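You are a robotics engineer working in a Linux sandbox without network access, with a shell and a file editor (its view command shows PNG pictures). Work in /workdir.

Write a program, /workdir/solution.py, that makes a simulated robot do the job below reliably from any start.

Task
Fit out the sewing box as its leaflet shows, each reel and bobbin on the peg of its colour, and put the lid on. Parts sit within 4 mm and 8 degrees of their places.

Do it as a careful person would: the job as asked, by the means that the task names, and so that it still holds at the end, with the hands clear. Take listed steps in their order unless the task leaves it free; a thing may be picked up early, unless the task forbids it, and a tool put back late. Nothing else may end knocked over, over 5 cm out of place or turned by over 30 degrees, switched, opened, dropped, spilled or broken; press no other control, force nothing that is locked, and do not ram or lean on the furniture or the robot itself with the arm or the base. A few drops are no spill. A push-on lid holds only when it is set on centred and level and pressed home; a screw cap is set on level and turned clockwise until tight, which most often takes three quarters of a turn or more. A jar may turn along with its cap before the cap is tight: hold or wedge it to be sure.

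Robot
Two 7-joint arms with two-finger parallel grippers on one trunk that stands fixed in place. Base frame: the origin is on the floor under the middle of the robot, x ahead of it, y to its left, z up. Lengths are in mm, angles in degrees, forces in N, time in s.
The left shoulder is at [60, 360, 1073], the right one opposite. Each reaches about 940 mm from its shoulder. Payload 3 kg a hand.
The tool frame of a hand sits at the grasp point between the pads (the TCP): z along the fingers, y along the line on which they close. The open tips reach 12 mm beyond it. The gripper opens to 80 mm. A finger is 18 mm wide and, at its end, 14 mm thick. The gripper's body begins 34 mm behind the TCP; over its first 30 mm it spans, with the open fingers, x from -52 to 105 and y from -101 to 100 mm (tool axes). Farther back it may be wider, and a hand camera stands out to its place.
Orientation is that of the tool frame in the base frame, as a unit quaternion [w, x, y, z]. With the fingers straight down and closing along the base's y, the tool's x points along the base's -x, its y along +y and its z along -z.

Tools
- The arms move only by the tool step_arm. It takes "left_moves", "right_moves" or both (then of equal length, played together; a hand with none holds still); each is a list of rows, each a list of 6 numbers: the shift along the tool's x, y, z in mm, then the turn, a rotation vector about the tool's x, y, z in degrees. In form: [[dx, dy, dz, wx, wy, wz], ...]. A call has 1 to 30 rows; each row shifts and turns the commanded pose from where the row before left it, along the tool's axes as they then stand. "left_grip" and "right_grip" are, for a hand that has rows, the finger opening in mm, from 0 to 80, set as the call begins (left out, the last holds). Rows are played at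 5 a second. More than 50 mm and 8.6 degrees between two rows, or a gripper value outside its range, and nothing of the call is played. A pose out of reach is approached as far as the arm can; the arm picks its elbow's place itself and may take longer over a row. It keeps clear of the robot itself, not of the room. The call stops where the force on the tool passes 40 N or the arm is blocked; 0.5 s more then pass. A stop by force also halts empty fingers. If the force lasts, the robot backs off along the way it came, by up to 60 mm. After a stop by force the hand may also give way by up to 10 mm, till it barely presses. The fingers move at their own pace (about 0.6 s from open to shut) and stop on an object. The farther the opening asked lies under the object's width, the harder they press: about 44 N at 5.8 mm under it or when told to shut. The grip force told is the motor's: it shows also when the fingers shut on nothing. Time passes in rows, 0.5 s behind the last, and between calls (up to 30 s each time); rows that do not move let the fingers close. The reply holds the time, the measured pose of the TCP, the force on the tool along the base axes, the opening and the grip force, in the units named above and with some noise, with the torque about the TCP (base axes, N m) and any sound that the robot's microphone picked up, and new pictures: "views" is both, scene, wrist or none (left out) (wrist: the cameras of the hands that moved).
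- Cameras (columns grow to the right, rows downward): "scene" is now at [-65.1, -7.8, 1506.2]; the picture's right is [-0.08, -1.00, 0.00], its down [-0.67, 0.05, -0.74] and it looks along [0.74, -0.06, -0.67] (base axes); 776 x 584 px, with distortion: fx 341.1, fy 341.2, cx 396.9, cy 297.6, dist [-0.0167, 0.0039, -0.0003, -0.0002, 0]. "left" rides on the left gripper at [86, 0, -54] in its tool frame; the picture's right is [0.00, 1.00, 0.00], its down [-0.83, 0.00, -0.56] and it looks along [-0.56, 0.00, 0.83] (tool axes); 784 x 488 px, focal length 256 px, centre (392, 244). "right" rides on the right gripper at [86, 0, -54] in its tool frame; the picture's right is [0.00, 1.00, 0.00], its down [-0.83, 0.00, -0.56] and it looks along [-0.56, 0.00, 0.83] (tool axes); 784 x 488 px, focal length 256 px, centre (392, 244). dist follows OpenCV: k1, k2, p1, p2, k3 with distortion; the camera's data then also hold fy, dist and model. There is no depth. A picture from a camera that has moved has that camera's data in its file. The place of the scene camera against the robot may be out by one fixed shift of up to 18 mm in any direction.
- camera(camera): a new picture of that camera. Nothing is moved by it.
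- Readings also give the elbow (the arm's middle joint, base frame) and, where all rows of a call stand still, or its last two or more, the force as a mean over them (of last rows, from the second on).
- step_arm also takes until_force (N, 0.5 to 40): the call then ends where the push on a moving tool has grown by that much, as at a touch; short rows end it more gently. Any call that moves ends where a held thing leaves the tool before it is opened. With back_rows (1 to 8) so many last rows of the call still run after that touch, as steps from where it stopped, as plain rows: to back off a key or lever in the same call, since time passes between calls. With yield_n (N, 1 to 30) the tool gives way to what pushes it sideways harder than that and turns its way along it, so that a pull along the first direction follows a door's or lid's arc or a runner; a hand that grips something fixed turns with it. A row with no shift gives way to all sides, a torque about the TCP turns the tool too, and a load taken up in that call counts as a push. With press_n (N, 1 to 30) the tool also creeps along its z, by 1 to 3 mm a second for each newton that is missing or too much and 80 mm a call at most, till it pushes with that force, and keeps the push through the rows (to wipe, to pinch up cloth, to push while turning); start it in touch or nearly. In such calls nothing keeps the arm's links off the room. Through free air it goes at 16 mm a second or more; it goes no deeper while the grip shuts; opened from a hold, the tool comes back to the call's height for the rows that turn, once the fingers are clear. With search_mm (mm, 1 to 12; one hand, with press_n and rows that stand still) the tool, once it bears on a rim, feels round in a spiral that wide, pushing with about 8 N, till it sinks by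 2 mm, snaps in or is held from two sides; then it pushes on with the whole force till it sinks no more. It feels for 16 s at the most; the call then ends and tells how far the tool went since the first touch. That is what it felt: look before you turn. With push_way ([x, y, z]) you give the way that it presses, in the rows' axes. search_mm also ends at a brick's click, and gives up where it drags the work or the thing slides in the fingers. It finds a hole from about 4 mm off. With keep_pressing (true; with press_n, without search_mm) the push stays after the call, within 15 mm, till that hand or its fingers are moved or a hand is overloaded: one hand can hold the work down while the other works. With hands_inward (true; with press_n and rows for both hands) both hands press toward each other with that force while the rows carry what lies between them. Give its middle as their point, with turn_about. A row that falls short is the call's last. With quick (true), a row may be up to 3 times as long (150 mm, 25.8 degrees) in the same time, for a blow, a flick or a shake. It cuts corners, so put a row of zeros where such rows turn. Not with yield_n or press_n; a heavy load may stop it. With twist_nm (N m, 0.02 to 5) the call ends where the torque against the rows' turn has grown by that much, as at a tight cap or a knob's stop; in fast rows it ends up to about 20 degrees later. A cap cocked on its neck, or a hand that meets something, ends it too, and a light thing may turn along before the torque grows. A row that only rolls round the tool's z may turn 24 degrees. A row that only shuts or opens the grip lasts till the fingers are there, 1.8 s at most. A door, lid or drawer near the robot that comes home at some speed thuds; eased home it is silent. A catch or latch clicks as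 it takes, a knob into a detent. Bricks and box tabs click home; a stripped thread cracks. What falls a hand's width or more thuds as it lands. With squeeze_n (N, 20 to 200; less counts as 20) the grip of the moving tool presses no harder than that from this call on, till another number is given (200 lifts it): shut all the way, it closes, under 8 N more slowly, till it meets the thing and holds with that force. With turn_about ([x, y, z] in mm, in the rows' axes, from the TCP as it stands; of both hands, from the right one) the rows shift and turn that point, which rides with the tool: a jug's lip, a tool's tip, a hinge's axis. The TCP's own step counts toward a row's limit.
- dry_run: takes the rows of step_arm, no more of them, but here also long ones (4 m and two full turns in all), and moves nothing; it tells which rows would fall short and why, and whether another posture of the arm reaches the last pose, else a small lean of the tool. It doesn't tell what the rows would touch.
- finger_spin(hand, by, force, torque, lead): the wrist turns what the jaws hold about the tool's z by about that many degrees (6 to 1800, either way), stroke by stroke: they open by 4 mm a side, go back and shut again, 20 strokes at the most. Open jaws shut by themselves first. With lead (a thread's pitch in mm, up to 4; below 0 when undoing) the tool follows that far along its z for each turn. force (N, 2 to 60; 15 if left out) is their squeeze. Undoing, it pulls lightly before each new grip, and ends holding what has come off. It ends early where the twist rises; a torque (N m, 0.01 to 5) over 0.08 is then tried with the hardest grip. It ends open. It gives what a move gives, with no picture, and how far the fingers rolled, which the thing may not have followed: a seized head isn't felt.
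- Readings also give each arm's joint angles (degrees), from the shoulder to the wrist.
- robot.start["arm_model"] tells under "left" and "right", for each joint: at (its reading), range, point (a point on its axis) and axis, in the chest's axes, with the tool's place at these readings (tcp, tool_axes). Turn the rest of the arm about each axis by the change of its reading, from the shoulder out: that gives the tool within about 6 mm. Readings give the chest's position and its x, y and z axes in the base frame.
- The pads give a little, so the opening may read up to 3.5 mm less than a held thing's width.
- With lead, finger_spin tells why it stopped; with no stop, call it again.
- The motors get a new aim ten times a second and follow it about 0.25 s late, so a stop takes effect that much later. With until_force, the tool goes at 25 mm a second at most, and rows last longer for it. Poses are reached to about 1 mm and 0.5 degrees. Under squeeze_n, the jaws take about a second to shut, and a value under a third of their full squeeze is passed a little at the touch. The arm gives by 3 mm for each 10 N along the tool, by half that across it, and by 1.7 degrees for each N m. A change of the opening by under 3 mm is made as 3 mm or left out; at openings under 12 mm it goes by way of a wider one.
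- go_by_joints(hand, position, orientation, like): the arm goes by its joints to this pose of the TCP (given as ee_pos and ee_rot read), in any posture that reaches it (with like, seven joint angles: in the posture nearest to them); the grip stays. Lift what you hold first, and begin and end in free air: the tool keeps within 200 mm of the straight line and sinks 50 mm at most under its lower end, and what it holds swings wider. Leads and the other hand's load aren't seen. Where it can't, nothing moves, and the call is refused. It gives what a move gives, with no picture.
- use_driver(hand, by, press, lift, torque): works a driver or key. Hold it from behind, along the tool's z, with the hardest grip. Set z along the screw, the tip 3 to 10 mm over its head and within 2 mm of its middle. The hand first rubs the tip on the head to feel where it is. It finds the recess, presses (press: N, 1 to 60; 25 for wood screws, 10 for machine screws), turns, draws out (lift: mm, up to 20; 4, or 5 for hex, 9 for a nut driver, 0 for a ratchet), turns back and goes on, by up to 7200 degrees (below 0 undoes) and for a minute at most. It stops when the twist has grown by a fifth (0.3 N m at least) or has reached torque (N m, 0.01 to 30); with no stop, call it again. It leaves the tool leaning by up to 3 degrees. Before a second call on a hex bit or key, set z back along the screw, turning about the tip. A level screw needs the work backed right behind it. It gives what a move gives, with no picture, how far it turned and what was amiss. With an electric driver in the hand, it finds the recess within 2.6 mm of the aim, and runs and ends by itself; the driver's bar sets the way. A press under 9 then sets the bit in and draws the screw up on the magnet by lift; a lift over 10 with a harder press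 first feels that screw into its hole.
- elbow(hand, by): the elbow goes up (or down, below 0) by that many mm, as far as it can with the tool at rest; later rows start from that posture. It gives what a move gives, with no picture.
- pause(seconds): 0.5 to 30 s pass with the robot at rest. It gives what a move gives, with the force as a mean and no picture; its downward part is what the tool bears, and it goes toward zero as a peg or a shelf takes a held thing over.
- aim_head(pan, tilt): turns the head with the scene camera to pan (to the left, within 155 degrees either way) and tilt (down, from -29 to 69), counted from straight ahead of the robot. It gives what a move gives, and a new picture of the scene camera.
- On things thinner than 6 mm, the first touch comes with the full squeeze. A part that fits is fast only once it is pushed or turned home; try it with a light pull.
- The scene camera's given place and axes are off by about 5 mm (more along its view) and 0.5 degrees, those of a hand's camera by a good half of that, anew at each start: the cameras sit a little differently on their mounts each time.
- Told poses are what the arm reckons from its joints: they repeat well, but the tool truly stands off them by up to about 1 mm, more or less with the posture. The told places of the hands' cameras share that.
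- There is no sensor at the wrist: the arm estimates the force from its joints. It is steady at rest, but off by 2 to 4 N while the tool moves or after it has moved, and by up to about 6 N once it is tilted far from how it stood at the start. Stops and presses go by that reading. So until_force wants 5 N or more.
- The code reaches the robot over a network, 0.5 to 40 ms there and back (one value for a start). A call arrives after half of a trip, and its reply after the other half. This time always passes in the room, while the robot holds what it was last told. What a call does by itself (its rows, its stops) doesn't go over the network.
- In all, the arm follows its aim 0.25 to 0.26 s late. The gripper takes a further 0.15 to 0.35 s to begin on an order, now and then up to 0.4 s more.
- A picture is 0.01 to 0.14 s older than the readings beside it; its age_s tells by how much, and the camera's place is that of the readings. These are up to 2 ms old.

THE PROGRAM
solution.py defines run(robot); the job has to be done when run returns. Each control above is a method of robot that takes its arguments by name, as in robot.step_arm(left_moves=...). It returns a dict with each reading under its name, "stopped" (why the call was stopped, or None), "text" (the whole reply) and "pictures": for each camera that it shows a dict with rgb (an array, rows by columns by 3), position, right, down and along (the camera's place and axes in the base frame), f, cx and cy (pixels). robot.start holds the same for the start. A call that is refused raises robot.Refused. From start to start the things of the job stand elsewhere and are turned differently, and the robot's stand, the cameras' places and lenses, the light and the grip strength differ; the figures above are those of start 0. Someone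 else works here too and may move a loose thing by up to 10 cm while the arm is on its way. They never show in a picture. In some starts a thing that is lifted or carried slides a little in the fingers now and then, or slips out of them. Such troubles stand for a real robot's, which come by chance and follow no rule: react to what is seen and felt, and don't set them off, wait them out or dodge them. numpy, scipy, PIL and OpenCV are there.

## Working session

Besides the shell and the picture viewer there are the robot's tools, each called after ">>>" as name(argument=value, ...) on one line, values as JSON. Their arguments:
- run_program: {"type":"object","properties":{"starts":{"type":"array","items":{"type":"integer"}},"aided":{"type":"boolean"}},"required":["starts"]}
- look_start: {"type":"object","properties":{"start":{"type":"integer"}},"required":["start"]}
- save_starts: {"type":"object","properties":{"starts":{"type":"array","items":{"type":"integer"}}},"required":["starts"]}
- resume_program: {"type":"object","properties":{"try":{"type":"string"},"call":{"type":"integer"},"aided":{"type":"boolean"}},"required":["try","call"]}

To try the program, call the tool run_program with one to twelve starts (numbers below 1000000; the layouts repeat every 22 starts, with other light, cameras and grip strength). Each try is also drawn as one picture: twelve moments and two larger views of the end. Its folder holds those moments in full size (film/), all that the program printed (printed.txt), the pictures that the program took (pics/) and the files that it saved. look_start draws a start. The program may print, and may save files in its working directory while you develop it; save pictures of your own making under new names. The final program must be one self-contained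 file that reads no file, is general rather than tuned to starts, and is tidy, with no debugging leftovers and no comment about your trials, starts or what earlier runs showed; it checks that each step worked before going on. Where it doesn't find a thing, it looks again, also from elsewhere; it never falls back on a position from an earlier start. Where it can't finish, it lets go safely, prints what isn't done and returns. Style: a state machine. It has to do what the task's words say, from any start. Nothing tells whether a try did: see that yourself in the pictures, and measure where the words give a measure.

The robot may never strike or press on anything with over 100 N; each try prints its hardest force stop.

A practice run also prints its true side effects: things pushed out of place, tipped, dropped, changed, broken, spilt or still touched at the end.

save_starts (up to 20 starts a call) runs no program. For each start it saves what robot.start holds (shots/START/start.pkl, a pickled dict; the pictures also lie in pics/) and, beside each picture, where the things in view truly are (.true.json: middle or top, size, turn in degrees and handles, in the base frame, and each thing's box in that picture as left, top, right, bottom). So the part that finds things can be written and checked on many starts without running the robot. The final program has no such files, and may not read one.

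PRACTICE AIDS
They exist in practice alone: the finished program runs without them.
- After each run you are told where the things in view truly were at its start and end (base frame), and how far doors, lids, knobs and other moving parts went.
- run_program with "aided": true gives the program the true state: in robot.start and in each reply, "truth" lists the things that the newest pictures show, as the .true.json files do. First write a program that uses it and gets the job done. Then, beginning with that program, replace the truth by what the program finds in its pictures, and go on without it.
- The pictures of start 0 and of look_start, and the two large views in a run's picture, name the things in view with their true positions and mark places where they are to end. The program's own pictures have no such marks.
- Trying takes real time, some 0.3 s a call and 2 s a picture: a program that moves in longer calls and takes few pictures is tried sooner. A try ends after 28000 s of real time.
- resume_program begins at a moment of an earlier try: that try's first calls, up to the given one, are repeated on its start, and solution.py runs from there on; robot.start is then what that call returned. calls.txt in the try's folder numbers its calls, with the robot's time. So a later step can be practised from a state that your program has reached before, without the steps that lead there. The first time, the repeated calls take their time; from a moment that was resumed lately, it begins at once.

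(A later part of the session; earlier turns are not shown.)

View /workdir/tmp/a.png

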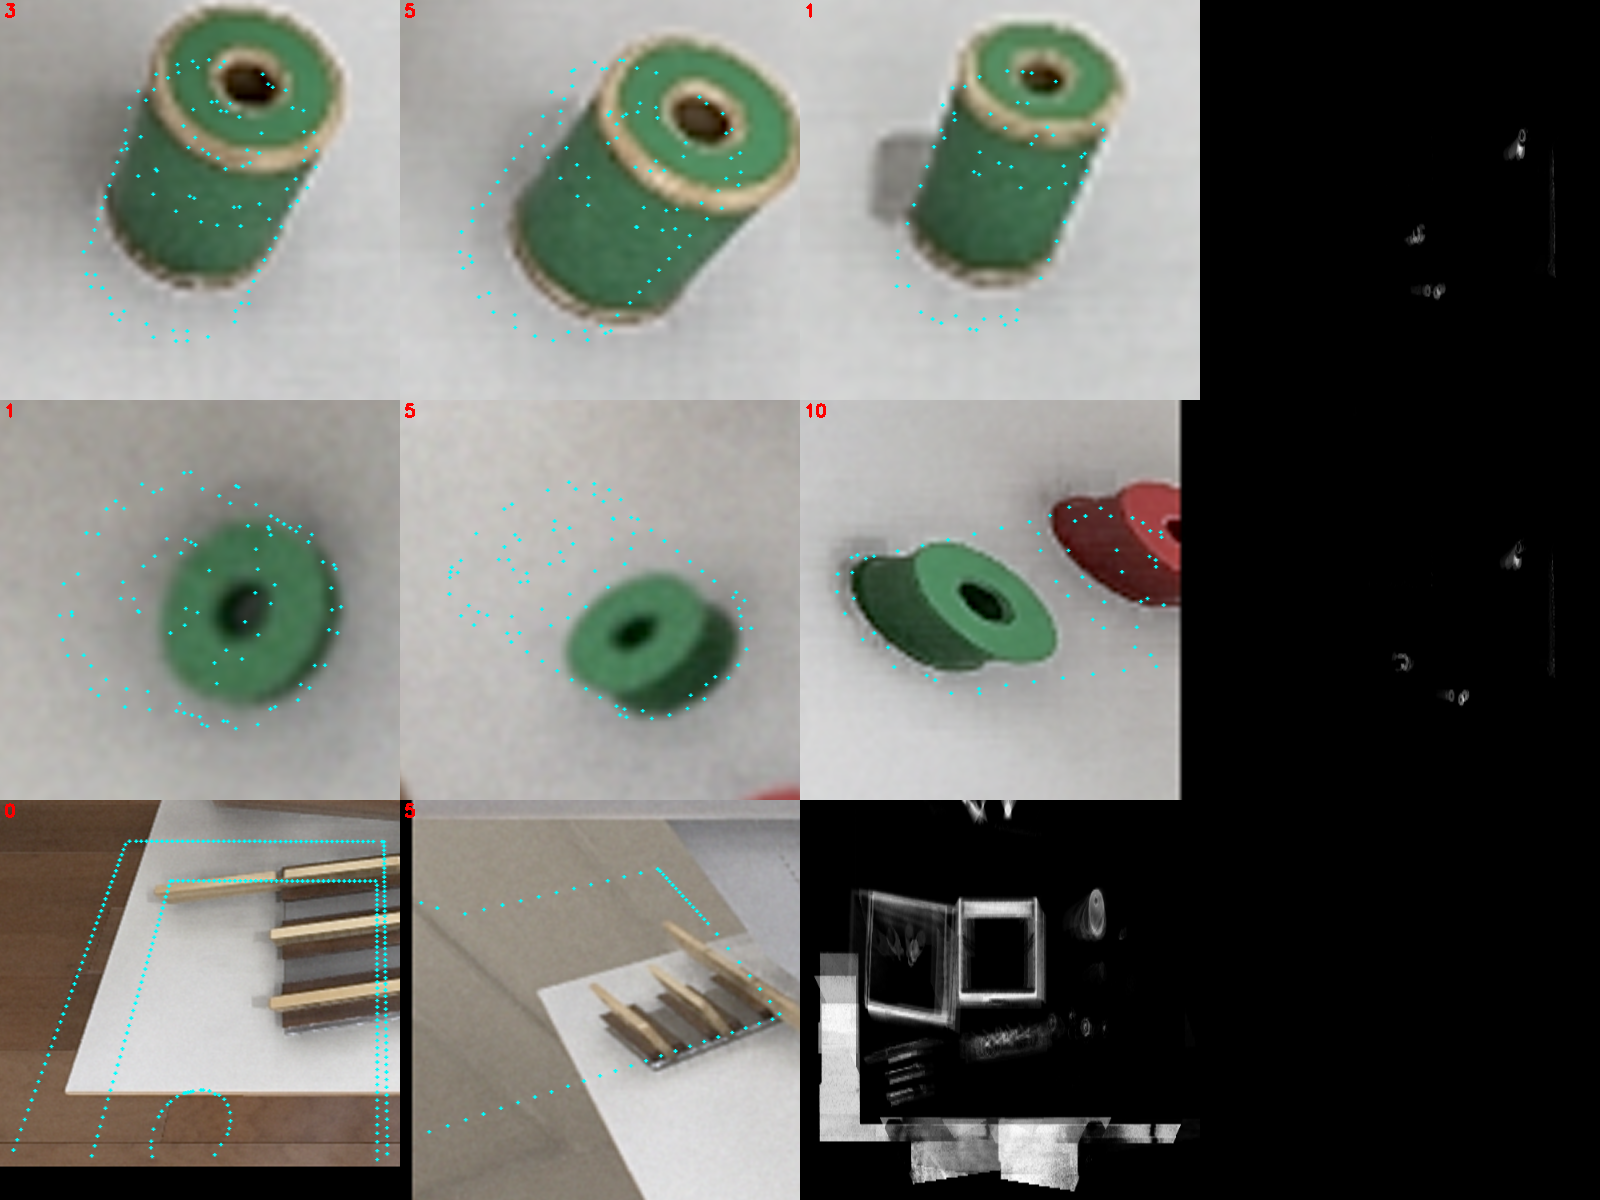

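```bash
cd /workdir && ls -la . src tmp | head -100
```

```text
.:
total 44
drwxr-xr-x  8 agent agent 4096 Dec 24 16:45 .
drwxr-xr-x 22 root  root  4096 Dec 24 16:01 ..
drwxr-xr-x  2 agent agent 4096 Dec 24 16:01 pics
drwxr-xr-x 41 agent agent 4096 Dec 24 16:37 runs
drwxr-xr-x 26 agent agent 4096 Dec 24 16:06 shots
-rw-r--r--  1 agent agent 4671 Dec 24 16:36 solution.py
drwxr-xr-x  2 agent agent 4096 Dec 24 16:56 src
drwxr-xr-x  3 agent agent 4096 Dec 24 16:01 start0
drwxr-xr-x  2 agent agent 4096 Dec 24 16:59 tmp

src:
total 48
drwxr-xr-x 2 agent agent 4096 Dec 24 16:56 .
drwxr-xr-x 8 agent agent 4096 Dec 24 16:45 ..
-rw-r--r-- 1 agent agent  594 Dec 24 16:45 p0_head.py
-rw-r--r-- 1 agent agent 4177 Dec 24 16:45 p1_geometry.py
-rw-r--r-- 1 agent agent 6469 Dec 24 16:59 p2_models.py
-rw-r--r-- 1 agent agent 9824 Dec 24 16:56 p3_vision.py
-rw-r--r-- 1 agent agent 7047 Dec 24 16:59 p4_finding.py

tmp:
total 14004
drwxr-xr-x 2 agent agent    4096 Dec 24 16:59 .
drwxr-xr-x 8 agent agent    4096 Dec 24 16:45 ..
-rw-r--r-- 1 agent agent 1311755 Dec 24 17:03 a.png
-rw-r--r-- 1 agent agent 2525152 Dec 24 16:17 b.png
-rw-r--r-- 1 agent agent    2614 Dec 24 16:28 ba.py
-rw-r--r-- 1 agent agent    2236 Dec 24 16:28 ba2.py
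-rw-r--r-- 1 agent agent    2138 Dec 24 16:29 ba8.log
-rw-r--r-- 1 agent agent    2134 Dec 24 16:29 ba9.log
-rwxr-xr-x 1 agent agent      58 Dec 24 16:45 build.sh
-rw-r--r-- 1 agent agent    5785 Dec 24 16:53 cal.pkl
-rw-r--r-- 1 agent agent    1671 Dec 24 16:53 cal.py
-rw-r--r-- 1 agent agent    1221 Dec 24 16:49 col.py
-rw-r--r-- 1 agent agent 2119509 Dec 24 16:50 cols.pkl
-rw-r--r-- 1 agent agent     225 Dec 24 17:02 d1.log
-rw-r--r-- 1 agent agent     780 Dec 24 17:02 d2.log
-rw-r--r-- 1 agent agent    1403 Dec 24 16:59 det.py
-rw-r--r-- 1 agent agent    3583 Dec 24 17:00 det0.pkl
-rw-r--r-- 1 agent agent    3583 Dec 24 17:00 det1.pkl
-rw-r--r-- 1 agent agent    3583 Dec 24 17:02 det10.pkl
-rw-r--r-- 1 agent agent    3583 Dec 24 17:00 det11.pkl
-rw-r--r-- 1 agent agent    3583 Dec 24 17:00 det12.pkl
-rw-r--r-- 1 agent agent    3583 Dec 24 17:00 det13.pkl
-rw-r--r-- 1 agent agent    3583 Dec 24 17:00 det14.pkl
-rw-r--r-- 1 agent agent    3583 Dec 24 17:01 det15.pkl
-rw-r--r-- 1 agent agent    3583 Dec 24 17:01 det16.pkl
-rw-r--r-- 1 agent agent    3583 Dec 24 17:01 det17.pkl
-rw-r--r-- 1 agent agent    3583 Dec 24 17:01 det18.pkl
-rw-r--r-- 1 agent agent    3583 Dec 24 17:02 det19.pkl
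-rw-r--r-- 1 agent agent    3583 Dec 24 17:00 det2.pkl
-rw-r--r-- 1 agent agent    3583 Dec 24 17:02 det20.pkl
-rw-r--r-- 1 agent agent    3583 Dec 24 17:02 det21.pkl
-rw-r--r-- 1 agent agent    3583 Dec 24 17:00 det3.pkl
-rw-r--r-- 1 agent agent    3583 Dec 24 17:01 det4.pkl
-rw-r--r-- 1 agent agent    3583 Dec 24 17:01 det5.pkl
-rw-r--r-- 1 agent agent    3583 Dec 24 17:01 det6.pkl
-rw-r--r-- 1 agent agent    3583 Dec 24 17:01 det7.pkl
-rw-r--r-- 1 agent agent    3583 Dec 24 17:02 det8.pkl
-rw-r--r-- 1 agent agent    3583 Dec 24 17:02 det9.pkl
-rw-r--r-- 1 agent agent     244 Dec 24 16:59 detall.sh
-rw-r--r-- 1 agent agent    2967 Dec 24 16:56 dev.py
-rw-r--r-- 1 agent agent     514 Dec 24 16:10 geo.py
-rw-r--r-- 1 agent agent    6068 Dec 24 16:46 geom.py
-rw-r--r-- 1 agent agent     625 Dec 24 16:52 hand.py
-rw-r--r-- 1 agent agent    1598 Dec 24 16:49 init22.py
-rw-r--r-- 1 agent agent    1190 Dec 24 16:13 leaf.py
-rw-r--r-- 1 agent agent 2555738 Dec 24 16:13 leaflet.png
-rw-r--r-- 1 agent agent     814 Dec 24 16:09 m.py
-rw-r--r-- 1 agent agent    2021 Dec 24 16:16 meas.py
-rw-r--r-- 1 agent agent    1232 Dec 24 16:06 ov.py
-rw-r--r-- 1 agent agent 2575332 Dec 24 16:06 ov0.png
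-rw-r--r-- 1 agent agent 2441149 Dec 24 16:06 ov1.png
-rw-r--r-- 1 agent agent    3583 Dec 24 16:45 p005.pkl
-rw-r--r-- 1 agent agent   67596 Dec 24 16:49 poses22.pkl
-rw-r--r-- 1 agent agent    2263 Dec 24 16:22 probe_lib.py
-rw-r--r-- 1 agent agent  485222 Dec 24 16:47 q005.pkl
-rw-r--r-- 1 agent agent     844 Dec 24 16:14 sheet.py
-rw-r--r-- 1 agent agent   28111 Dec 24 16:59 sol.py
-rw-r--r-- 1 agent agent     886 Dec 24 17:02 t.py
-rw-r--r-- 1 agent agent     468 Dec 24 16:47 t2.py
-rw-r--r-- 1 agent agent     814 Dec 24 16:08 v.py
```

```bash
cd /workdir && cat src/p0_head.py src/p1_geometry.py src/p2_models.py
```

```text
"""Fits out the sewing box as its leaflet shows and puts the lid on.

Every thing is modelled as a few coloured convex solids. The hand cameras find the things by
colour and fit the outlines of these solids to the pictures; the same solids tell which grips
keep the hand clear. A state machine takes the parts in the leaflet's order.
Lengths are in mm, angles in degrees, poses are 4 x 4 matrices in the base frame.
"""
import functools
import itertools

import cv2
import numpy as np
from scipy import ndimage
from scipy.spatial import ConvexHull
from scipy.spatial.transform import Rotation


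# ---------------------------------------------------------------- poses and solids

def pose(x=0.0, y=0.0, z=0.0, yaw=0.0):
    return screw([x, y, z, 0, 0, yaw])


def screw(motion, pivot=(0, 0, 0)):
    """The pose that turns by motion[3:] about the pivot and then shifts by motion[:3]."""
    T = np.eye(4)
    T[:3, :3] = Rotation.from_rotvec(np.array(motion[3:], float), degrees=True).as_matrix()
    T[:3, 3] = np.add(motion[:3], pivot) - T[:3, :3] @ pivot
    return T


def apply(T, points):
    return np.asarray(points, float) @ T[:3, :3].T + T[:3, 3]


def inverse(T):
    return np.linalg.inv(T)


def rotation_of(T):
    return Rotation.from_matrix(T[:3, :3]).as_rotvec(degrees=True)


def yaw_of(T):
    return np.degrees(np.arctan2(T[1, 0] - T[0, 1], T[0, 0] + T[1, 1]))


def lean_of(T):
    return np.degrees(np.arccos(np.clip(T[2, 2], -1, 1)))


def wrap(angle):
    return (angle + 180) % 360 - 180


def norm(vectors):
    return np.linalg.norm(vectors, axis=-1)


class Solid:
    """A convex solid of one stuff."""

    def __init__(self, corners, stuff):
        hull = ConvexHull(corners)
        self.stuff, self.corners, self.triangles = stuff, hull.points, hull.simplices
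        self.centre = self.corners.mean(0)
        self.radius = norm(self.corners - self.centre).max()
        self.planes, face = np.unique(hull.equations.round(5) + 0.0, axis=0, return_inverse=True)
        face = face.ravel()
        self.edges = np.array([(*np.delete(triangle, k), face[i], face[j])
                               for i, triangle in enumerate(hull.simplices)
                               for k, j in enumerate(hull.neighbors[i]) if face[i] < face[j]])

    def outline(self, eye):
        """Both ends of the edges that bound the solid as seen from the eye."""
        front = self.planes[:, :3] @ eye + self.planes[:, 3] > 0
        edges = self.edges[front[self.edges[:, 2]] != front[self.edges[:, 3]]]
        return self.corners[edges[:, 0]], self.corners[edges[:, 1]]

    def hit(self, eye, rays):
        """How far the unit rays go till they enter the solid."""
        reach = np.full(len(rays), np.inf)
        aim = self.centre - eye
        near = np.flatnonzero(aim @ aim - (rays @ aim) ** 2 < self.radius ** 2)
        if len(near):
            slope = rays[near] @ self.planes[:, :3].T + 1e-12
            t = -(self.planes[:, :3] @ eye + self.planes[:, 3]) / slope
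            enter, leave = np.where(slope < 0, t, -np.inf).max(1), np.where(slope > 0, t, np.inf).min(1)
            reach[near] = np.where((enter < leave) & (enter > 0), enter, np.inf)
        return reach

    def distance(self, points):
        return (points @ self.planes[:, :3].T + self.planes[:, 3]).max(-1)

    def skin(self, spacing=2.5):
        """Points spread over the surface."""
        points = []
        for a, b, c in self.corners[self.triangles]:
            n = int(max(norm(a - b), norm(b - c), norm(c - a)) / spacing) + 1
            i, j = np.nonzero(np.add.outer(np.arange(n + 1), np.arange(n + 1)) <= n)
            points.append(a + np.outer(i / n, b - a) + np.outer(j / n, c - a))
        return thinned(np.vstack(points), spacing)


def thinned(points, spacing):
    return points[np.unique(np.round(points / spacing), axis=0, return_index=True)[1]]


def block(xs, ys, zs, stuff):
    return Solid(np.array(list(itertools.product(xs, ys, zs)), float), stuff)


def turned(profile, stuff, x=0.0, y=0.0):
    """A solid turned about an upright axis from its (radius, height) profile."""
    angles = np.radians(np.arange(0, 360, 15))
    return Solid(np.vstack([np.c_[x + 1.005 * r * np.cos(angles), y + 1.005 * r * np.sin(angles), np.full(24, z)]
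                            for r, z in profile]), stuff)


def drum(radius, low, high, stuff, x=0.0, y=0.0):
    return turned([(radius, low), (radius, high)], stuff, x, y)


def frame(outer, inner, zs, stuff):
    """Four walls between two rectangles, each given by its half sizes."""
    return [wall for s in (1, -1) for wall in (
        block((s * inner[0], s * outer[0]), (-outer[1], outer[1]), zs, stuff),
        block((-outer[0], outer[0]), (s * inner[1], s * outer[1]), zs, stuff))]


# ---------------------------------------------------------------- what the things look like

# Colours against the white of the table.
STUFF = {
    'table': (0.85, 0.85, 0.85), 'label': (0.92, 0.92, 0.9), 'finger': (0.65, 0.65, 0.66), 'pad': (0.21, 0.21, 0.21),
    'walnut': (0.39, 0.27, 0.18), 'beech': (0.76, 0.63, 0.47), 'felt': (0.33, 0.41, 0.41), 'rail': (0.3, 0.23, 0.18),
    'hole': (0.17, 0.13, 0.1), 'socket': (0.3, 0.24, 0.17), 'brass': (0.64, 0.5, 0.2),
    'red': (0.62, 0.21, 0.21), 'yellow': (0.78, 0.65, 0.2), 'green': (0.23, 0.44, 0.29), 'blue': (0.22, 0.33, 0.59),
    'purple': (0.42, 0.28, 0.54), 'orange': (0.75, 0.4, 0.19), 'teal': (0.19, 0.43, 0.44), 'pink': (0.85, 0.5, 0.66),
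}
PEGS = {'red': 64.0, 'yellow': 32.0, 'green': -32.0, 'blue': -64.0}
FLOOR, WALL_TOP, LIP_TOP, BOARD = 8.0, 30.0, 35.0, 14.0
SLOTS, SLOT_FLOOR = {'long divider': 34.0, 'first short divider': 0.0, 'second short divider': -34.0}, 4.0
CROSS_X, GROOVE_Y, RACK_X, POST_Y = 13.6, 38.2, 44.0, 96.0


def box_solids():
    ribs = [block((CROSS_X + k * 3.1, CROSS_X + k * 6.4), (s * 109, s * 113), (FLOOR, 28), 'beech')
            for s in (1, -1) for k in (1, -1)]
    ribs += [block((-64, -60), (s * GROOVE_Y + k * 3.1, s * GROOVE_Y + k * 6.4), (FLOOR, 28), 'beech')
             for s in (1, -1) for k in (1, -1)]
    return (frame((72, 121.5), (64, 113.2), (0, WALL_TOP), 'walnut')
            + frame((67.3, 116.4), (63.7, 112.7), (WALL_TOP, LIP_TOP), 'beech')
            + [block((-64, 64), (-113.2, 113.2), (0, FLOOR), 'felt')] + ribs)


def lid_solids():
    return frame((72.2, 121.6), (68.5, 117.9), (0, 54), 'walnut') + [
        turned([(10, 54), (6, 64)], 'walnut'), turned([(11.5, 64.5), (11.5, 75), (9.5, 77.5)], 'walnut')]


def divider_solids(half, notches, notched, whole):
    ends = [-half, *[n + s * 3.1 for n in notches for s in (-1, 1)], half]
    return [block((-2.5, 2.5), (-half, half), whole, 'beech')] + [
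        block((-2.5, 2.5), ends[i:i + 2], notched, 'beech') for i in range(0, len(ends), 2)]


def holder_solids(filled):
    solids = [block((x + s * 2.7, x + s * 10.7), (-38, 38), (2, 11), 'rail') for x in SLOTS.values() for s in (1, -1)]
    if filled:
        solids += [block((x - 2.5, x + 2.5), (-half, half), (SLOT_FLOOR, SLOT_FLOOR + 22), 'beech')
                   for x, half in zip(SLOTS.values(), (112.5, 44, 44))]
    return solids


def rack_solids():
    solids = [block((-19, 19), (-112, 112), (0, BOARD), 'beech'), drum(8.5, BOARD, BOARD + 0.1, 'socket', y=-POST_Y),
              drum(9.4, BOARD, 27, 'beech', y=POST_Y), drum(6, 27, 41, 'beech', y=POST_Y),
              drum(4.6, BOARD, 44, 'walnut'), turned([(7.8, 44), (7.8, 57.5), (5.8, 60)], 'walnut')]
    for colour, y in PEGS.items():
        solids += [drum(14.6, BOARD, BOARD + 0.2, colour, y=y), turned([(3, BOARD), (3, 63), (1.8, 66)], 'beech', y=y)]
    return solids


def reel_solids(colour):
    return [turned([(11.5, 0), (12.2, 1), (11.9, 2.5)], 'beech'), drum(11.4, 2.5, 33.5, colour),
            turned([(11.9, 33.5), (12.2, 35), (11.5, 36)], 'beech'),
            drum(10.5, 36, 36.05, colour), drum(5, 36, 36.1, 'beech'), drum(3.6, 36, 36.15, 'hole')]


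def bobbin_solids(colour):
    return [drum(10, 0, 1.3, colour), drum(9.1, 1.3, 10.7, colour), drum(10, 10.7, 12, colour),
            drum(3.4, 12, 12.1, 'hole')]


@functools.cache
def hand_solids(opening):
    """The fingers, the body, the camera and the wrist in the tool frame."""
    solids = []
    for s in (1, -1):
        def prism(stuff, *levels):
            return Solid(np.array([(0.6 + k * half, s * (opening / 2 + y), z)
                                   for half, ys, z in levels for y in ys for k in (1, -1)]), stuff)
        solids += [prism('pad', (10.1, (0.2, 8.2), -5.8), (7.0, (-0.5, 10.0), 10.2)),
                   prism('finger', (10.1, (8.2, 13.2), -5.8), (7.0, (10.0, 14.8), 10.2)),
                   prism('finger', (10.1, (8.2, 13.7), -5.8), (10.9, (17.9, 24.5), -23.6)),
                   prism('finger', (10.9, (11.5, 24.5), -23.6), (9.5, (11.5, 25.0), -42)),
                   block((-9, 9), (s * opening / 2, s * (opening / 2 + 14.5)), (-6, 12), 'body')]
    body = [(s * x, y, z) for s in (1, -1) for y in (-102, 102) for x, z in ((21, -34), (31, -60), (31, -105))]
    camera = [(x, y, z) for y in (-14, 14) for x, z in ((72, -60), (90, -49), (111, -71), (93, -85), (30, -105))]
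    return solids + [Solid(np.array(body, float), 'body'), Solid(np.array(camera, float), 'body'),
                     block((-52, -28), (-16, 16), (-84, -44), 'body'), drum(46, -220, -105, 'body')]


def catalogue():
    shapes = {
        'box': box_solids(), 'lid': lid_solids(), 'rack': rack_solids(), 'holder': holder_solids(True),
        'long divider': divider_solids(112.5, (-GROOVE_Y, GROOVE_Y), (11, 22), (0, 11)),
        'first short divider': divider_solids(44, (-33.5,), (0, 11.5), (11.5, 22)),
        'second short divider': divider_solids(44, (-33.5,), (0, 11.5), (11.5, 22)),
        'needle case': [turned([(7.8, 0), (7.8, 50), (6.7, 53), (3.9, 55.2), (1, 56)], 'purple')],
        'thimble': [turned([(9.3, 0), (8.5, 14), (7.6, 18.5), (3, 22)], 'brass')],
        'pincushion': [drum(26.5, 0, 9.5, 'beech'),
                       turned([(25.5, 9.5), (26, 17), (24.8, 26), (20.5, 32), (6, 35.5)], 'orange')],
        'tape measure': [turned([(24, 0), (26, 2), (26, 18), (24, 20)], 'teal'), drum(16, 20, 20.1, 'label'),
                         block((-28, -25), (-4, 4), (6, 14), 'finger')],
        'button tin': [drum(25.5, 0, 16, 'pink'), turned([(27, 16), (27, 25.5), (25.5, 27)], 'pink')],
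    }
    for colour in PEGS:
        shapes[colour + ' reel'], shapes[colour + ' bobbin'] = reel_solids(colour), bobbin_solids(colour)
    return shapes


class Thing:
    def __init__(self, name, solids, at=None):
        self.name, self.solids, self.pose = name, solids, at
        self.round = name.split()[-1] not in ('box', 'lid', 'rack', 'holder', 'divider')
        self.sided = name in ('rack', 'holder')
        telling = {solid.stuff for solid in solids} - {'beech', 'label', 'hole', 'socket', 'finger', 'rail'}
        self.marks = telling - {'walnut'} or telling or {'beech'}
        self._skin = None

    @property
    def place(self):
        return self.pose[:3, 3]

    def skin(self):
        if self._skin is None:
            self._skin = thinned(np.vstack([solid.skin() for solid in self.solids]), 2.5)
        return self._skin
```

```bash
cd /workdir && cat src/p3_vision.py src/p4_finding.py
```

```text
# ---------------------------------------------------------------- seeing

class View:
    """A picture with the pose of its camera, in colours against the white of the table."""

    def __init__(self, picture, camera, hand, table):
        self.camera, self.hand, self.table, self.memo = camera, hand, table, {}
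        self.focal, self.middle = picture['f'], np.array([picture['cx'], picture['cy']]) - 0.5
        rgb = picture['rgb'].astype(np.float32)
        self.size = np.array(rgb.shape[1::-1])
        rays = self.rays(np.mgrid[:self.size[1]:6, :self.size[0]:6][::-1].reshape(2, -1).T)
        ground = rgb[::6, ::6].reshape(-1, 3)[rays[:, 2] < -0.3]
        white = np.ones(3)
        for tolerance in (0.4, 0.15, 0.08):
            level = ground / white
            plain = ground[np.ptp(level, axis=1) < tolerance * level.mean(1)]
            if len(plain) > 30:
                white = np.median(plain[plain.sum(1) >= np.median(plain.sum(1))], axis=0)
        self.image = rgb / np.maximum(white, 60).astype(np.float32)

    def project(self, points):
        seen = apply(inverse(self.camera), points)
        depth = np.maximum(seen[..., 2:], 1e-3)
        return seen[..., :2] / depth * self.focal + self.middle

    def rays(self, pixels):
        rays = np.c_[(pixels - self.middle) / self.focal, np.ones(len(pixels))] @ self.camera[:3, :3].T
        return rays / norm(rays)[:, None]

    def shows(self, pixels, border=3):
        return ((pixels > border) & (pixels < self.size - 1 - border)).all(-1)

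    def colours(self, pixels, image=None):
        """The picture's values at a two-dimensional array of pixels."""
        grid = np.clip(pixels, -1e4, 1e4).astype(np.float32)
        return cv2.remap(self.image if image is None else image, grid[..., 0], grid[..., 1], cv2.INTER_LINEAR,
                         borderMode=cv2.BORDER_REPLICATE)

    def cast(self, pixels, things):
        """The solids of the things, and at each pixel the index of the foremost one (-1: the table) and its range."""
        rays, solids = self.rays(pixels), []
        reach = np.where(rays[:, 2] < -0.01, (self.table - self.camera[2, 3]) / np.minimum(rays[:, 2], -0.01), 1e5)
        foremost = np.full(len(rays), -1)
        for thing in things:
            eye, local = apply(inverse(thing.pose), self.camera[:3, 3]), rays @ thing.pose[:3, :3]
            for solid in thing.solids:
                if solid.stuff != 'body':
                    t = solid.hit(eye, local)
                    foremost[t < reach] = len(solids)
                    reach = np.minimum(t, reach)
                    solids.append(solid)
        return solids, foremost, reach


class Outline:
    """Points on the visible outline of a thing's solids in one view, with the colour step expected across each."""

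    def __init__(self, view, thing, others, spacing=3.0):
        self.view = view
        eye = apply(inverse(thing.pose), view.camera[:3, 3])
        points, ways, owners = [], [], []
        for index, solid in enumerate(s for s in thing.solids if s.stuff != 'body'):
            a, b = solid.outline(eye)
            run = np.r_[0, np.cumsum(norm(b - a) * view.focal / np.maximum(norm((a + b) / 2 - eye), 50))]
            at = np.arange(spacing / 2, run[-1], spacing)
            edge = np.searchsorted(run, at) - 1
            points.append(a[edge] + (b - a)[edge] * ((at - run[edge]) / np.diff(run)[edge])[:, None])
            ways.append(np.c_[(b - a)[edge] / norm(b - a)[edge, None], solid.centre - points[-1]])
            owners.append(np.full(len(at), index))
        points, ways, owners = apply(thing.pose, np.vstack(points)), np.vstack(ways), np.concatenate(owners)
        pixels = view.project(points)
        keep = view.shows(pixels)
        points, ways, owners, pixels = points[keep], ways[keep], owners[keep], pixels[keep]
        along = view.project(points + 0.1 * ways[:, :3] @ thing.pose[:3, :3].T) - pixels
        inward = view.project(points + 0.01 * ways[:, 3:] @ thing.pose[:3, :3].T) - pixels
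        normals = along[:, ::-1] * (1, -1) / (norm(along)[:, None] + 1e-12)
        normals *= np.where((normals * inward).sum(1) > 0, -1, 1)[:, None]

        scene = [thing] + [other for other in (*others, view.hand) if other.name != thing.name]
        solids, foremost, reach = view.cast(np.vstack([pixels - 0.8 * normals, pixels + 0.8 * normals]), scene)
        stuff = np.array([solid.stuff for solid in solids] + ['table'])[foremost].reshape(2, -1)
        foremost, reach = foremost.reshape(2, -1), reach.reshape(2, -1)
        hidden = (foremost[1] > owners.max(initial=0)) & (reach[1] < norm(points - view.camera[:3, 3]) - 5)
        keep = (foremost[0] == owners) & (stuff[0] != stuff[1]) & ~hidden
        self.points, self.pixels, self.normals = points[keep], pixels[keep], normals[keep]
        self.stuff = stuff[:, keep]
        self.gauges = np.array([gauge(*pair) for pair in self.stuff.T]).reshape(-1, 3)

    def __len__(self):
        return len(self.points)

    def steps(self, offsets):
        """The colour step found at these offsets along each normal, as a share of the expected one."""
        lines = self.pixels[:, None] + offsets[:, None] * self.normals[:, None]
        inner, outer = (self.view.colours(lines + s * self.normals[:, None]) for s in (-1, 1))
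        light = (inner + outer).mean((1, 2)) / [np.mean(STUFF[a]) + np.mean(STUFF[b]) for a, b in self.stuff.T]
        jump = (inner - outer) / np.clip(light, 0.6, 1.3)[:, None, None]
        steps = np.einsum('nsc,nc->ns', jump, self.gauges)
        unsigned = (self.stuff[0] == 'finger') & (self.stuff[1] != 'pad')
        steps[unsigned] = norm(jump[unsigned]) / 0.4
        return steps

    def rates(self, motions):
        """How far each point moves along its normal, in pixels, for each of these small motions."""
        return np.array([((self.view.project(apply(T, self.points)) - self.pixels) * self.normals).sum(1)
                         for T in motions]).T


@functools.cache
def gauge(inner, outer):
    """The weights of red, green and blue that best tell two stuffs apart, whatever their shading."""
    a, b = np.array(STUFF[inner]), np.array(STUFF[outer])
    weights = np.linalg.solve(0.004 * np.eye(3) + 0.04 * (np.outer(a, a) + np.outer(b, b)), a - b)
    return weights / (weights @ (a - b))


STEP = 0.5


def best_motion(outlines, motions, span):
    """The amounts of the given small motions (each of its own scale) that bring the outlines onto edges.

    Searches about span scales wide, narrowing a cloud of guesses on ever sharper edges, then fits to a
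    fraction of a pixel. Gives the amounts and the share of the outline that lies on an edge.
    """
    rates = np.vstack([outline.rates(motions(outline.view)) for outline in outlines]) / SMALL
    reach = int(min(60, 3 + 1.5 * span * np.percentile(norm(rates), 80)) / STEP)
    offsets = np.arange(-reach, reach + 1) * STEP
    steps = np.vstack([outline.steps(offsets) for outline in outlines])
    rows = np.arange(len(steps))
    strength = np.tanh(2 * np.maximum(steps, 0)) ** 2
    amounts, spread = np.zeros(rates.shape[1]), np.eye(rates.shape[1]) * span ** 2
    dice = np.random.default_rng(0)
    for _ in range(8):
        blur = 0.25 * np.median(np.sqrt(np.einsum('ni,ij,nj->n', rates, spread, rates)))
        if blur < 0.15:
            break
        soft = ndimage.gaussian_filter1d(strength, blur / STEP, axis=1, mode='constant')
        guesses = np.vstack([amounts, dice.multivariate_normal(amounts, spread, 400)])
        some = rows[::len(rows) // 700 + 1]
        index = np.clip(np.rint(guesses @ rates[some].T / STEP).astype(int) + reach, 0, 2 * reach)
        best = guesses[np.argsort(-soft[some, index].sum(1))[:30]]
        amounts, spread = best[:8].mean(0), 0.15 * spread + 0.85 * np.cov(best.T).reshape(spread.shape)
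    for window in (2.0, 1.5, 1.0, 1.0):
        expected = rates @ amounts
        peak = np.clip((np.maximum(steps, 0) * np.exp(-0.5 * ((offsets - expected[:, None]) / (1.5 * window)) ** 2))
                       .argmax(1), 2, 2 * reach - 2)
        for _ in range(2):
            peak = np.clip(peak + np.array([steps[rows, peak + k] for k in (-1, 0, 1)]).argmax(0) - 1, 2, 2 * reach - 2)
        low, mid, high = (steps[rows, peak + k] for k in (-2, 0, 2))
        found = offsets[peak] + np.clip(STEP * (high - low) / np.maximum(2 * mid - low - high, 1e-3), -0.5, 0.5)
        weight = strength[rows, peak] / (1 + ((found - expected) / (0.6 * window)) ** 2) ** 2
        normal = rates.T @ (rates * weight[:, None]) / 4
        amounts = np.linalg.solve(normal + np.eye(len(amounts)), rates.T @ (weight * found) / 4)
    miss = found - rates @ amounts
    return amounts, np.mean((np.abs(miss) < 1.3) & (mid > 0.2)), (miss, mid, normal)


SMALL = 0.01


def fit(thing, views, others, freedoms, span=1.0, pivot=None):
    """Moves the thing within its freedoms (rows of shift and turn) till its outline matches the views.

    Gives the share of the outline that is seen, 0 if too little of it is in view.
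    """
    freedoms, support = np.array(freedoms, float), 0.0
    for width in (span, 0.25 * span, 0.0):
        outlines = [o for o in (Outline(view, thing, others) for view in views) if len(o)]
        if sum(map(len, outlines)) < 12:
            return 0.0
        about = thing.place.copy() if pivot is None else pivot
        motions = [screw(SMALL * freedom, about) for freedom in freedoms]
        amounts, support, _ = best_motion(outlines, lambda view: motions, width)
        thing.pose = screw(amounts @ freedoms, about) @ thing.pose
    return support


def sliding(shift, turn=0.0, rise=0.0):
    """The freedoms of a thing that stands on something level."""
    rows = np.diag([shift, shift, rise, 0, 0, turn])
    return rows[rows.any(1)]


# ---------------------------------------------------------------- finding things

CELL, CORNER, CELLS = 2.5, np.array([440.0, -640.0]), (232, 500)


def hue_and_saturation(rgb):
    a, b = (2 * rgb[..., 0] - rgb[..., 1] - rgb[..., 2]) / 6 ** 0.5, (rgb[..., 1] - rgb[..., 2]) / 2 ** 0.5
    return np.degrees(np.arctan2(b, a)), np.hypot(a, b) / (rgb.mean(-1) + 0.02)


def likeness(view, stuff):
    """For each pixel, how well its colour suits the stuff."""
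    if stuff not in view.memo:
        if 'hue' not in view.memo:
            view.memo['hue'] = hue_and_saturation(cv2.GaussianBlur(view.image, (0, 0), 0.7))
        hue, saturation = view.memo['hue']
        own_hue, own_saturation = map(float, hue_and_saturation(np.array(STUFF[stuff])))
        if own_saturation < 0.05:
            misfit = (saturation / 0.08) ** 4 + (np.maximum(0.5 - view.image[..., 1], 0) / 0.08) ** 2
        else:
            misfit = ((wrap(hue - own_hue) / (5 + 1.5 / own_saturation)) ** 2
                      + (np.log(saturation / own_saturation + 1e-3) / 0.4) ** 2)
        view.memo[stuff] = (255 * np.exp(-0.5 * misfit)).astype(np.uint8)
    return view.memo[stuff]


def unhidden(view):
    """The pixels that the hand leaves free."""
    if 'free' not in view.memo:
        free = np.full(view.size[::-1], 255, np.uint8)
        for solid in view.hand.solids:
            if solid.stuff != 'body':
                corners = view.project(apply(view.hand.pose, solid.corners))
                cv2.fillConvexPoly(free, cv2.convexHull(corners.astype(np.int32)), 0)
        free[-20:] = 0
        view.memo['free'] = cv2.erode(free, np.ones((5, 5)))
    return view.memo['free']


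def plan_view(views, stuff, height):
    """A map of the level plane at this height: how much the views agree that the stuff is there."""
    total, weights = np.zeros(CELLS, np.float32), np.zeros(CELLS, np.float32)
    column, row = np.meshgrid(np.arange(CELLS[1], dtype=np.float32), np.arange(CELLS[0], dtype=np.float32))
    for view in views:
        seen = inverse(view.camera)[:3] @ [[0, CELL, CORNER[0]], [CELL, 0, CORNER[1]], [0, 0, height], [0, 0, 1]]
        lens = np.array([[view.focal, 0, view.middle[0]], [0, view.focal, view.middle[1]], [0, 0, 1]])
        like, free = (cv2.warpPerspective(image, lens @ seen, CELLS[::-1], flags=cv2.WARP_INVERSE_MAP + 1)
                      for image in (likeness(view, stuff), unhidden(view)))
        x, y, depth = (float(a) * column + float(b) * row + float(c) for a, b, c in seen)
        weight = (free == 255) * (depth > 20) / (x * x + y * y + depth * depth + 200.0 ** 2)
        total += weight * like
        weights += weight
    return total / np.maximum(weights, 1e-12) / 255


def cells_of(points):
    return (np.asarray(points)[..., :2] - CORNER) / CELL


def stencils(thing, rest):
    """Level cuts through the larger solids of a thing at rest: their stuff, their height, and their shape
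    less its surround."""
    size = int(max(norm(apply(rest, solid.corners)[:, :2]).max() for solid in thing.solids) / CELL) + 8
    grid = np.mgrid[-size:size + 1, -size:size + 1].transpose(1, 2, 0) * CELL + 0.01
    layers = {}
    for solid in thing.solids:
        heights = apply(rest, solid.corners)[:, 2]
        for share in (0.2, 0.8) if np.ptp(heights) > 9 else (0.8,):
            level = heights.min() + share * np.ptp(heights)
            cut = solid.distance(apply(inverse(rest), np.dstack([grid, np.full(grid.shape[:2], level)]))) < 0
            if solid.stuff in thing.marks and cut.sum() * CELL ** 2 > 100:
                key = (solid.stuff, round(level / 3) * 3)
                layers[key] = layers.get(key, False) | cut
    for (stuff, level), mask in layers.items():
        mask = mask.astype(np.uint8)
        ring = cv2.dilate(mask, np.ones((9, 9))) - cv2.dilate(mask, np.ones((3, 3)))
        yield stuff, level, (mask / mask.sum() - ring / ring.sum()).astype(np.float32)


def guesses(thing, views, rest, yaws, count):
    """The poses, the likeliest first, where the colours suit the thing as it rests on a level surface."""
    best, best_yaw = np.full(CELLS, -1.0, np.float32), np.zeros(CELLS)
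    layers = [(plan_view(views, stuff, level), stencil) for stuff, level, stencil in stencils(thing, rest)]
    for yaw in yaws:
        score = 0
        for plan, stencil in layers:
            middle = (len(stencil) - 1) / 2
            stencil = cv2.warpAffine(stencil, cv2.getRotationMatrix2D((middle, middle), float(yaw), 1), stencil.shape)
            score += cv2.filter2D(plan, -1, stencil, borderType=cv2.BORDER_CONSTANT) / len(layers)
        best_yaw[score > best] = yaw
        best = np.maximum(best, score)
    peaks = np.argwhere((best == cv2.dilate(best, np.ones((9, 9)))) & (best > 0.08))
    peaks = peaks[np.argsort(-best[tuple(peaks.T)])[:count]]
    return [pose(*(CORNER + CELL * peak), 0, best_yaw[tuple(peak)]) @ rest for peak in peaks]


def gap(points, things):
    """The least distance from the points to the things' solids; below 0 inside them."""
    least = np.inf
    for thing in things:
        local = apply(inverse(thing.pose), points)
        for solid in thing.solids:
            near = local[norm(local - solid.centre) < solid.radius + min(max(least, 0), 40)]
            if len(near):
                least = min(least, solid.distance(near).min())
    return least


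def overlaps(thing, others):
    core = np.array([solid.centre + 0.5 * (corner - solid.centre) for solid in thing.solids for corner in solid.corners])
    return gap(apply(thing.pose, core), [other for other in others if other is not thing]) < 0.5


def nearest_views(views, point, count=4):
    def free(view):
        pixel = view.project(point)
        return view.shows(pixel, 8) and unhidden(view)[int(pixel[1]), int(pixel[0])]
    return sorted(filter(free, views), key=lambda view: norm(view.camera[:3, 3] - point))[:count]


def search(thing, views, others, rests):
    """Looks for the thing in all of the views. Gives the best pose, and the share of its outline seen there."""
    best = (None, 0.0)
    for rest in rests:
        upright_round = thing.round and abs(rest[2, 2]) > 0.99
        length = np.ptp(thing.skin(), axis=0).max()
        yaws = [0] if upright_round else np.arange(0, 360 if thing.sided else 180, min(600 / length, 15))
        tried = 0
        for guess in guesses(thing, views, rest, yaws, 30):
            trial = Thing(thing.name, thing.solids, guess)
            if overlaps(trial, others):
                continue
            near = nearest_views(views, trial.place)
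            for flip in (0,) if upright_round or thing.sided else (0, 180):
                trial.pose = screw([0, 0, 0, 0, 0, flip], guess[:3, 3]) @ guess
                support = fit(trial, near, others, sliding(3, 0 if upright_round else min(300 / length, 8)))
                if support > best[1] and not overlaps(trial, others):
                    best = (trial.pose, support)
            tried += 1
            if tried == 4:
                break
    return best
```

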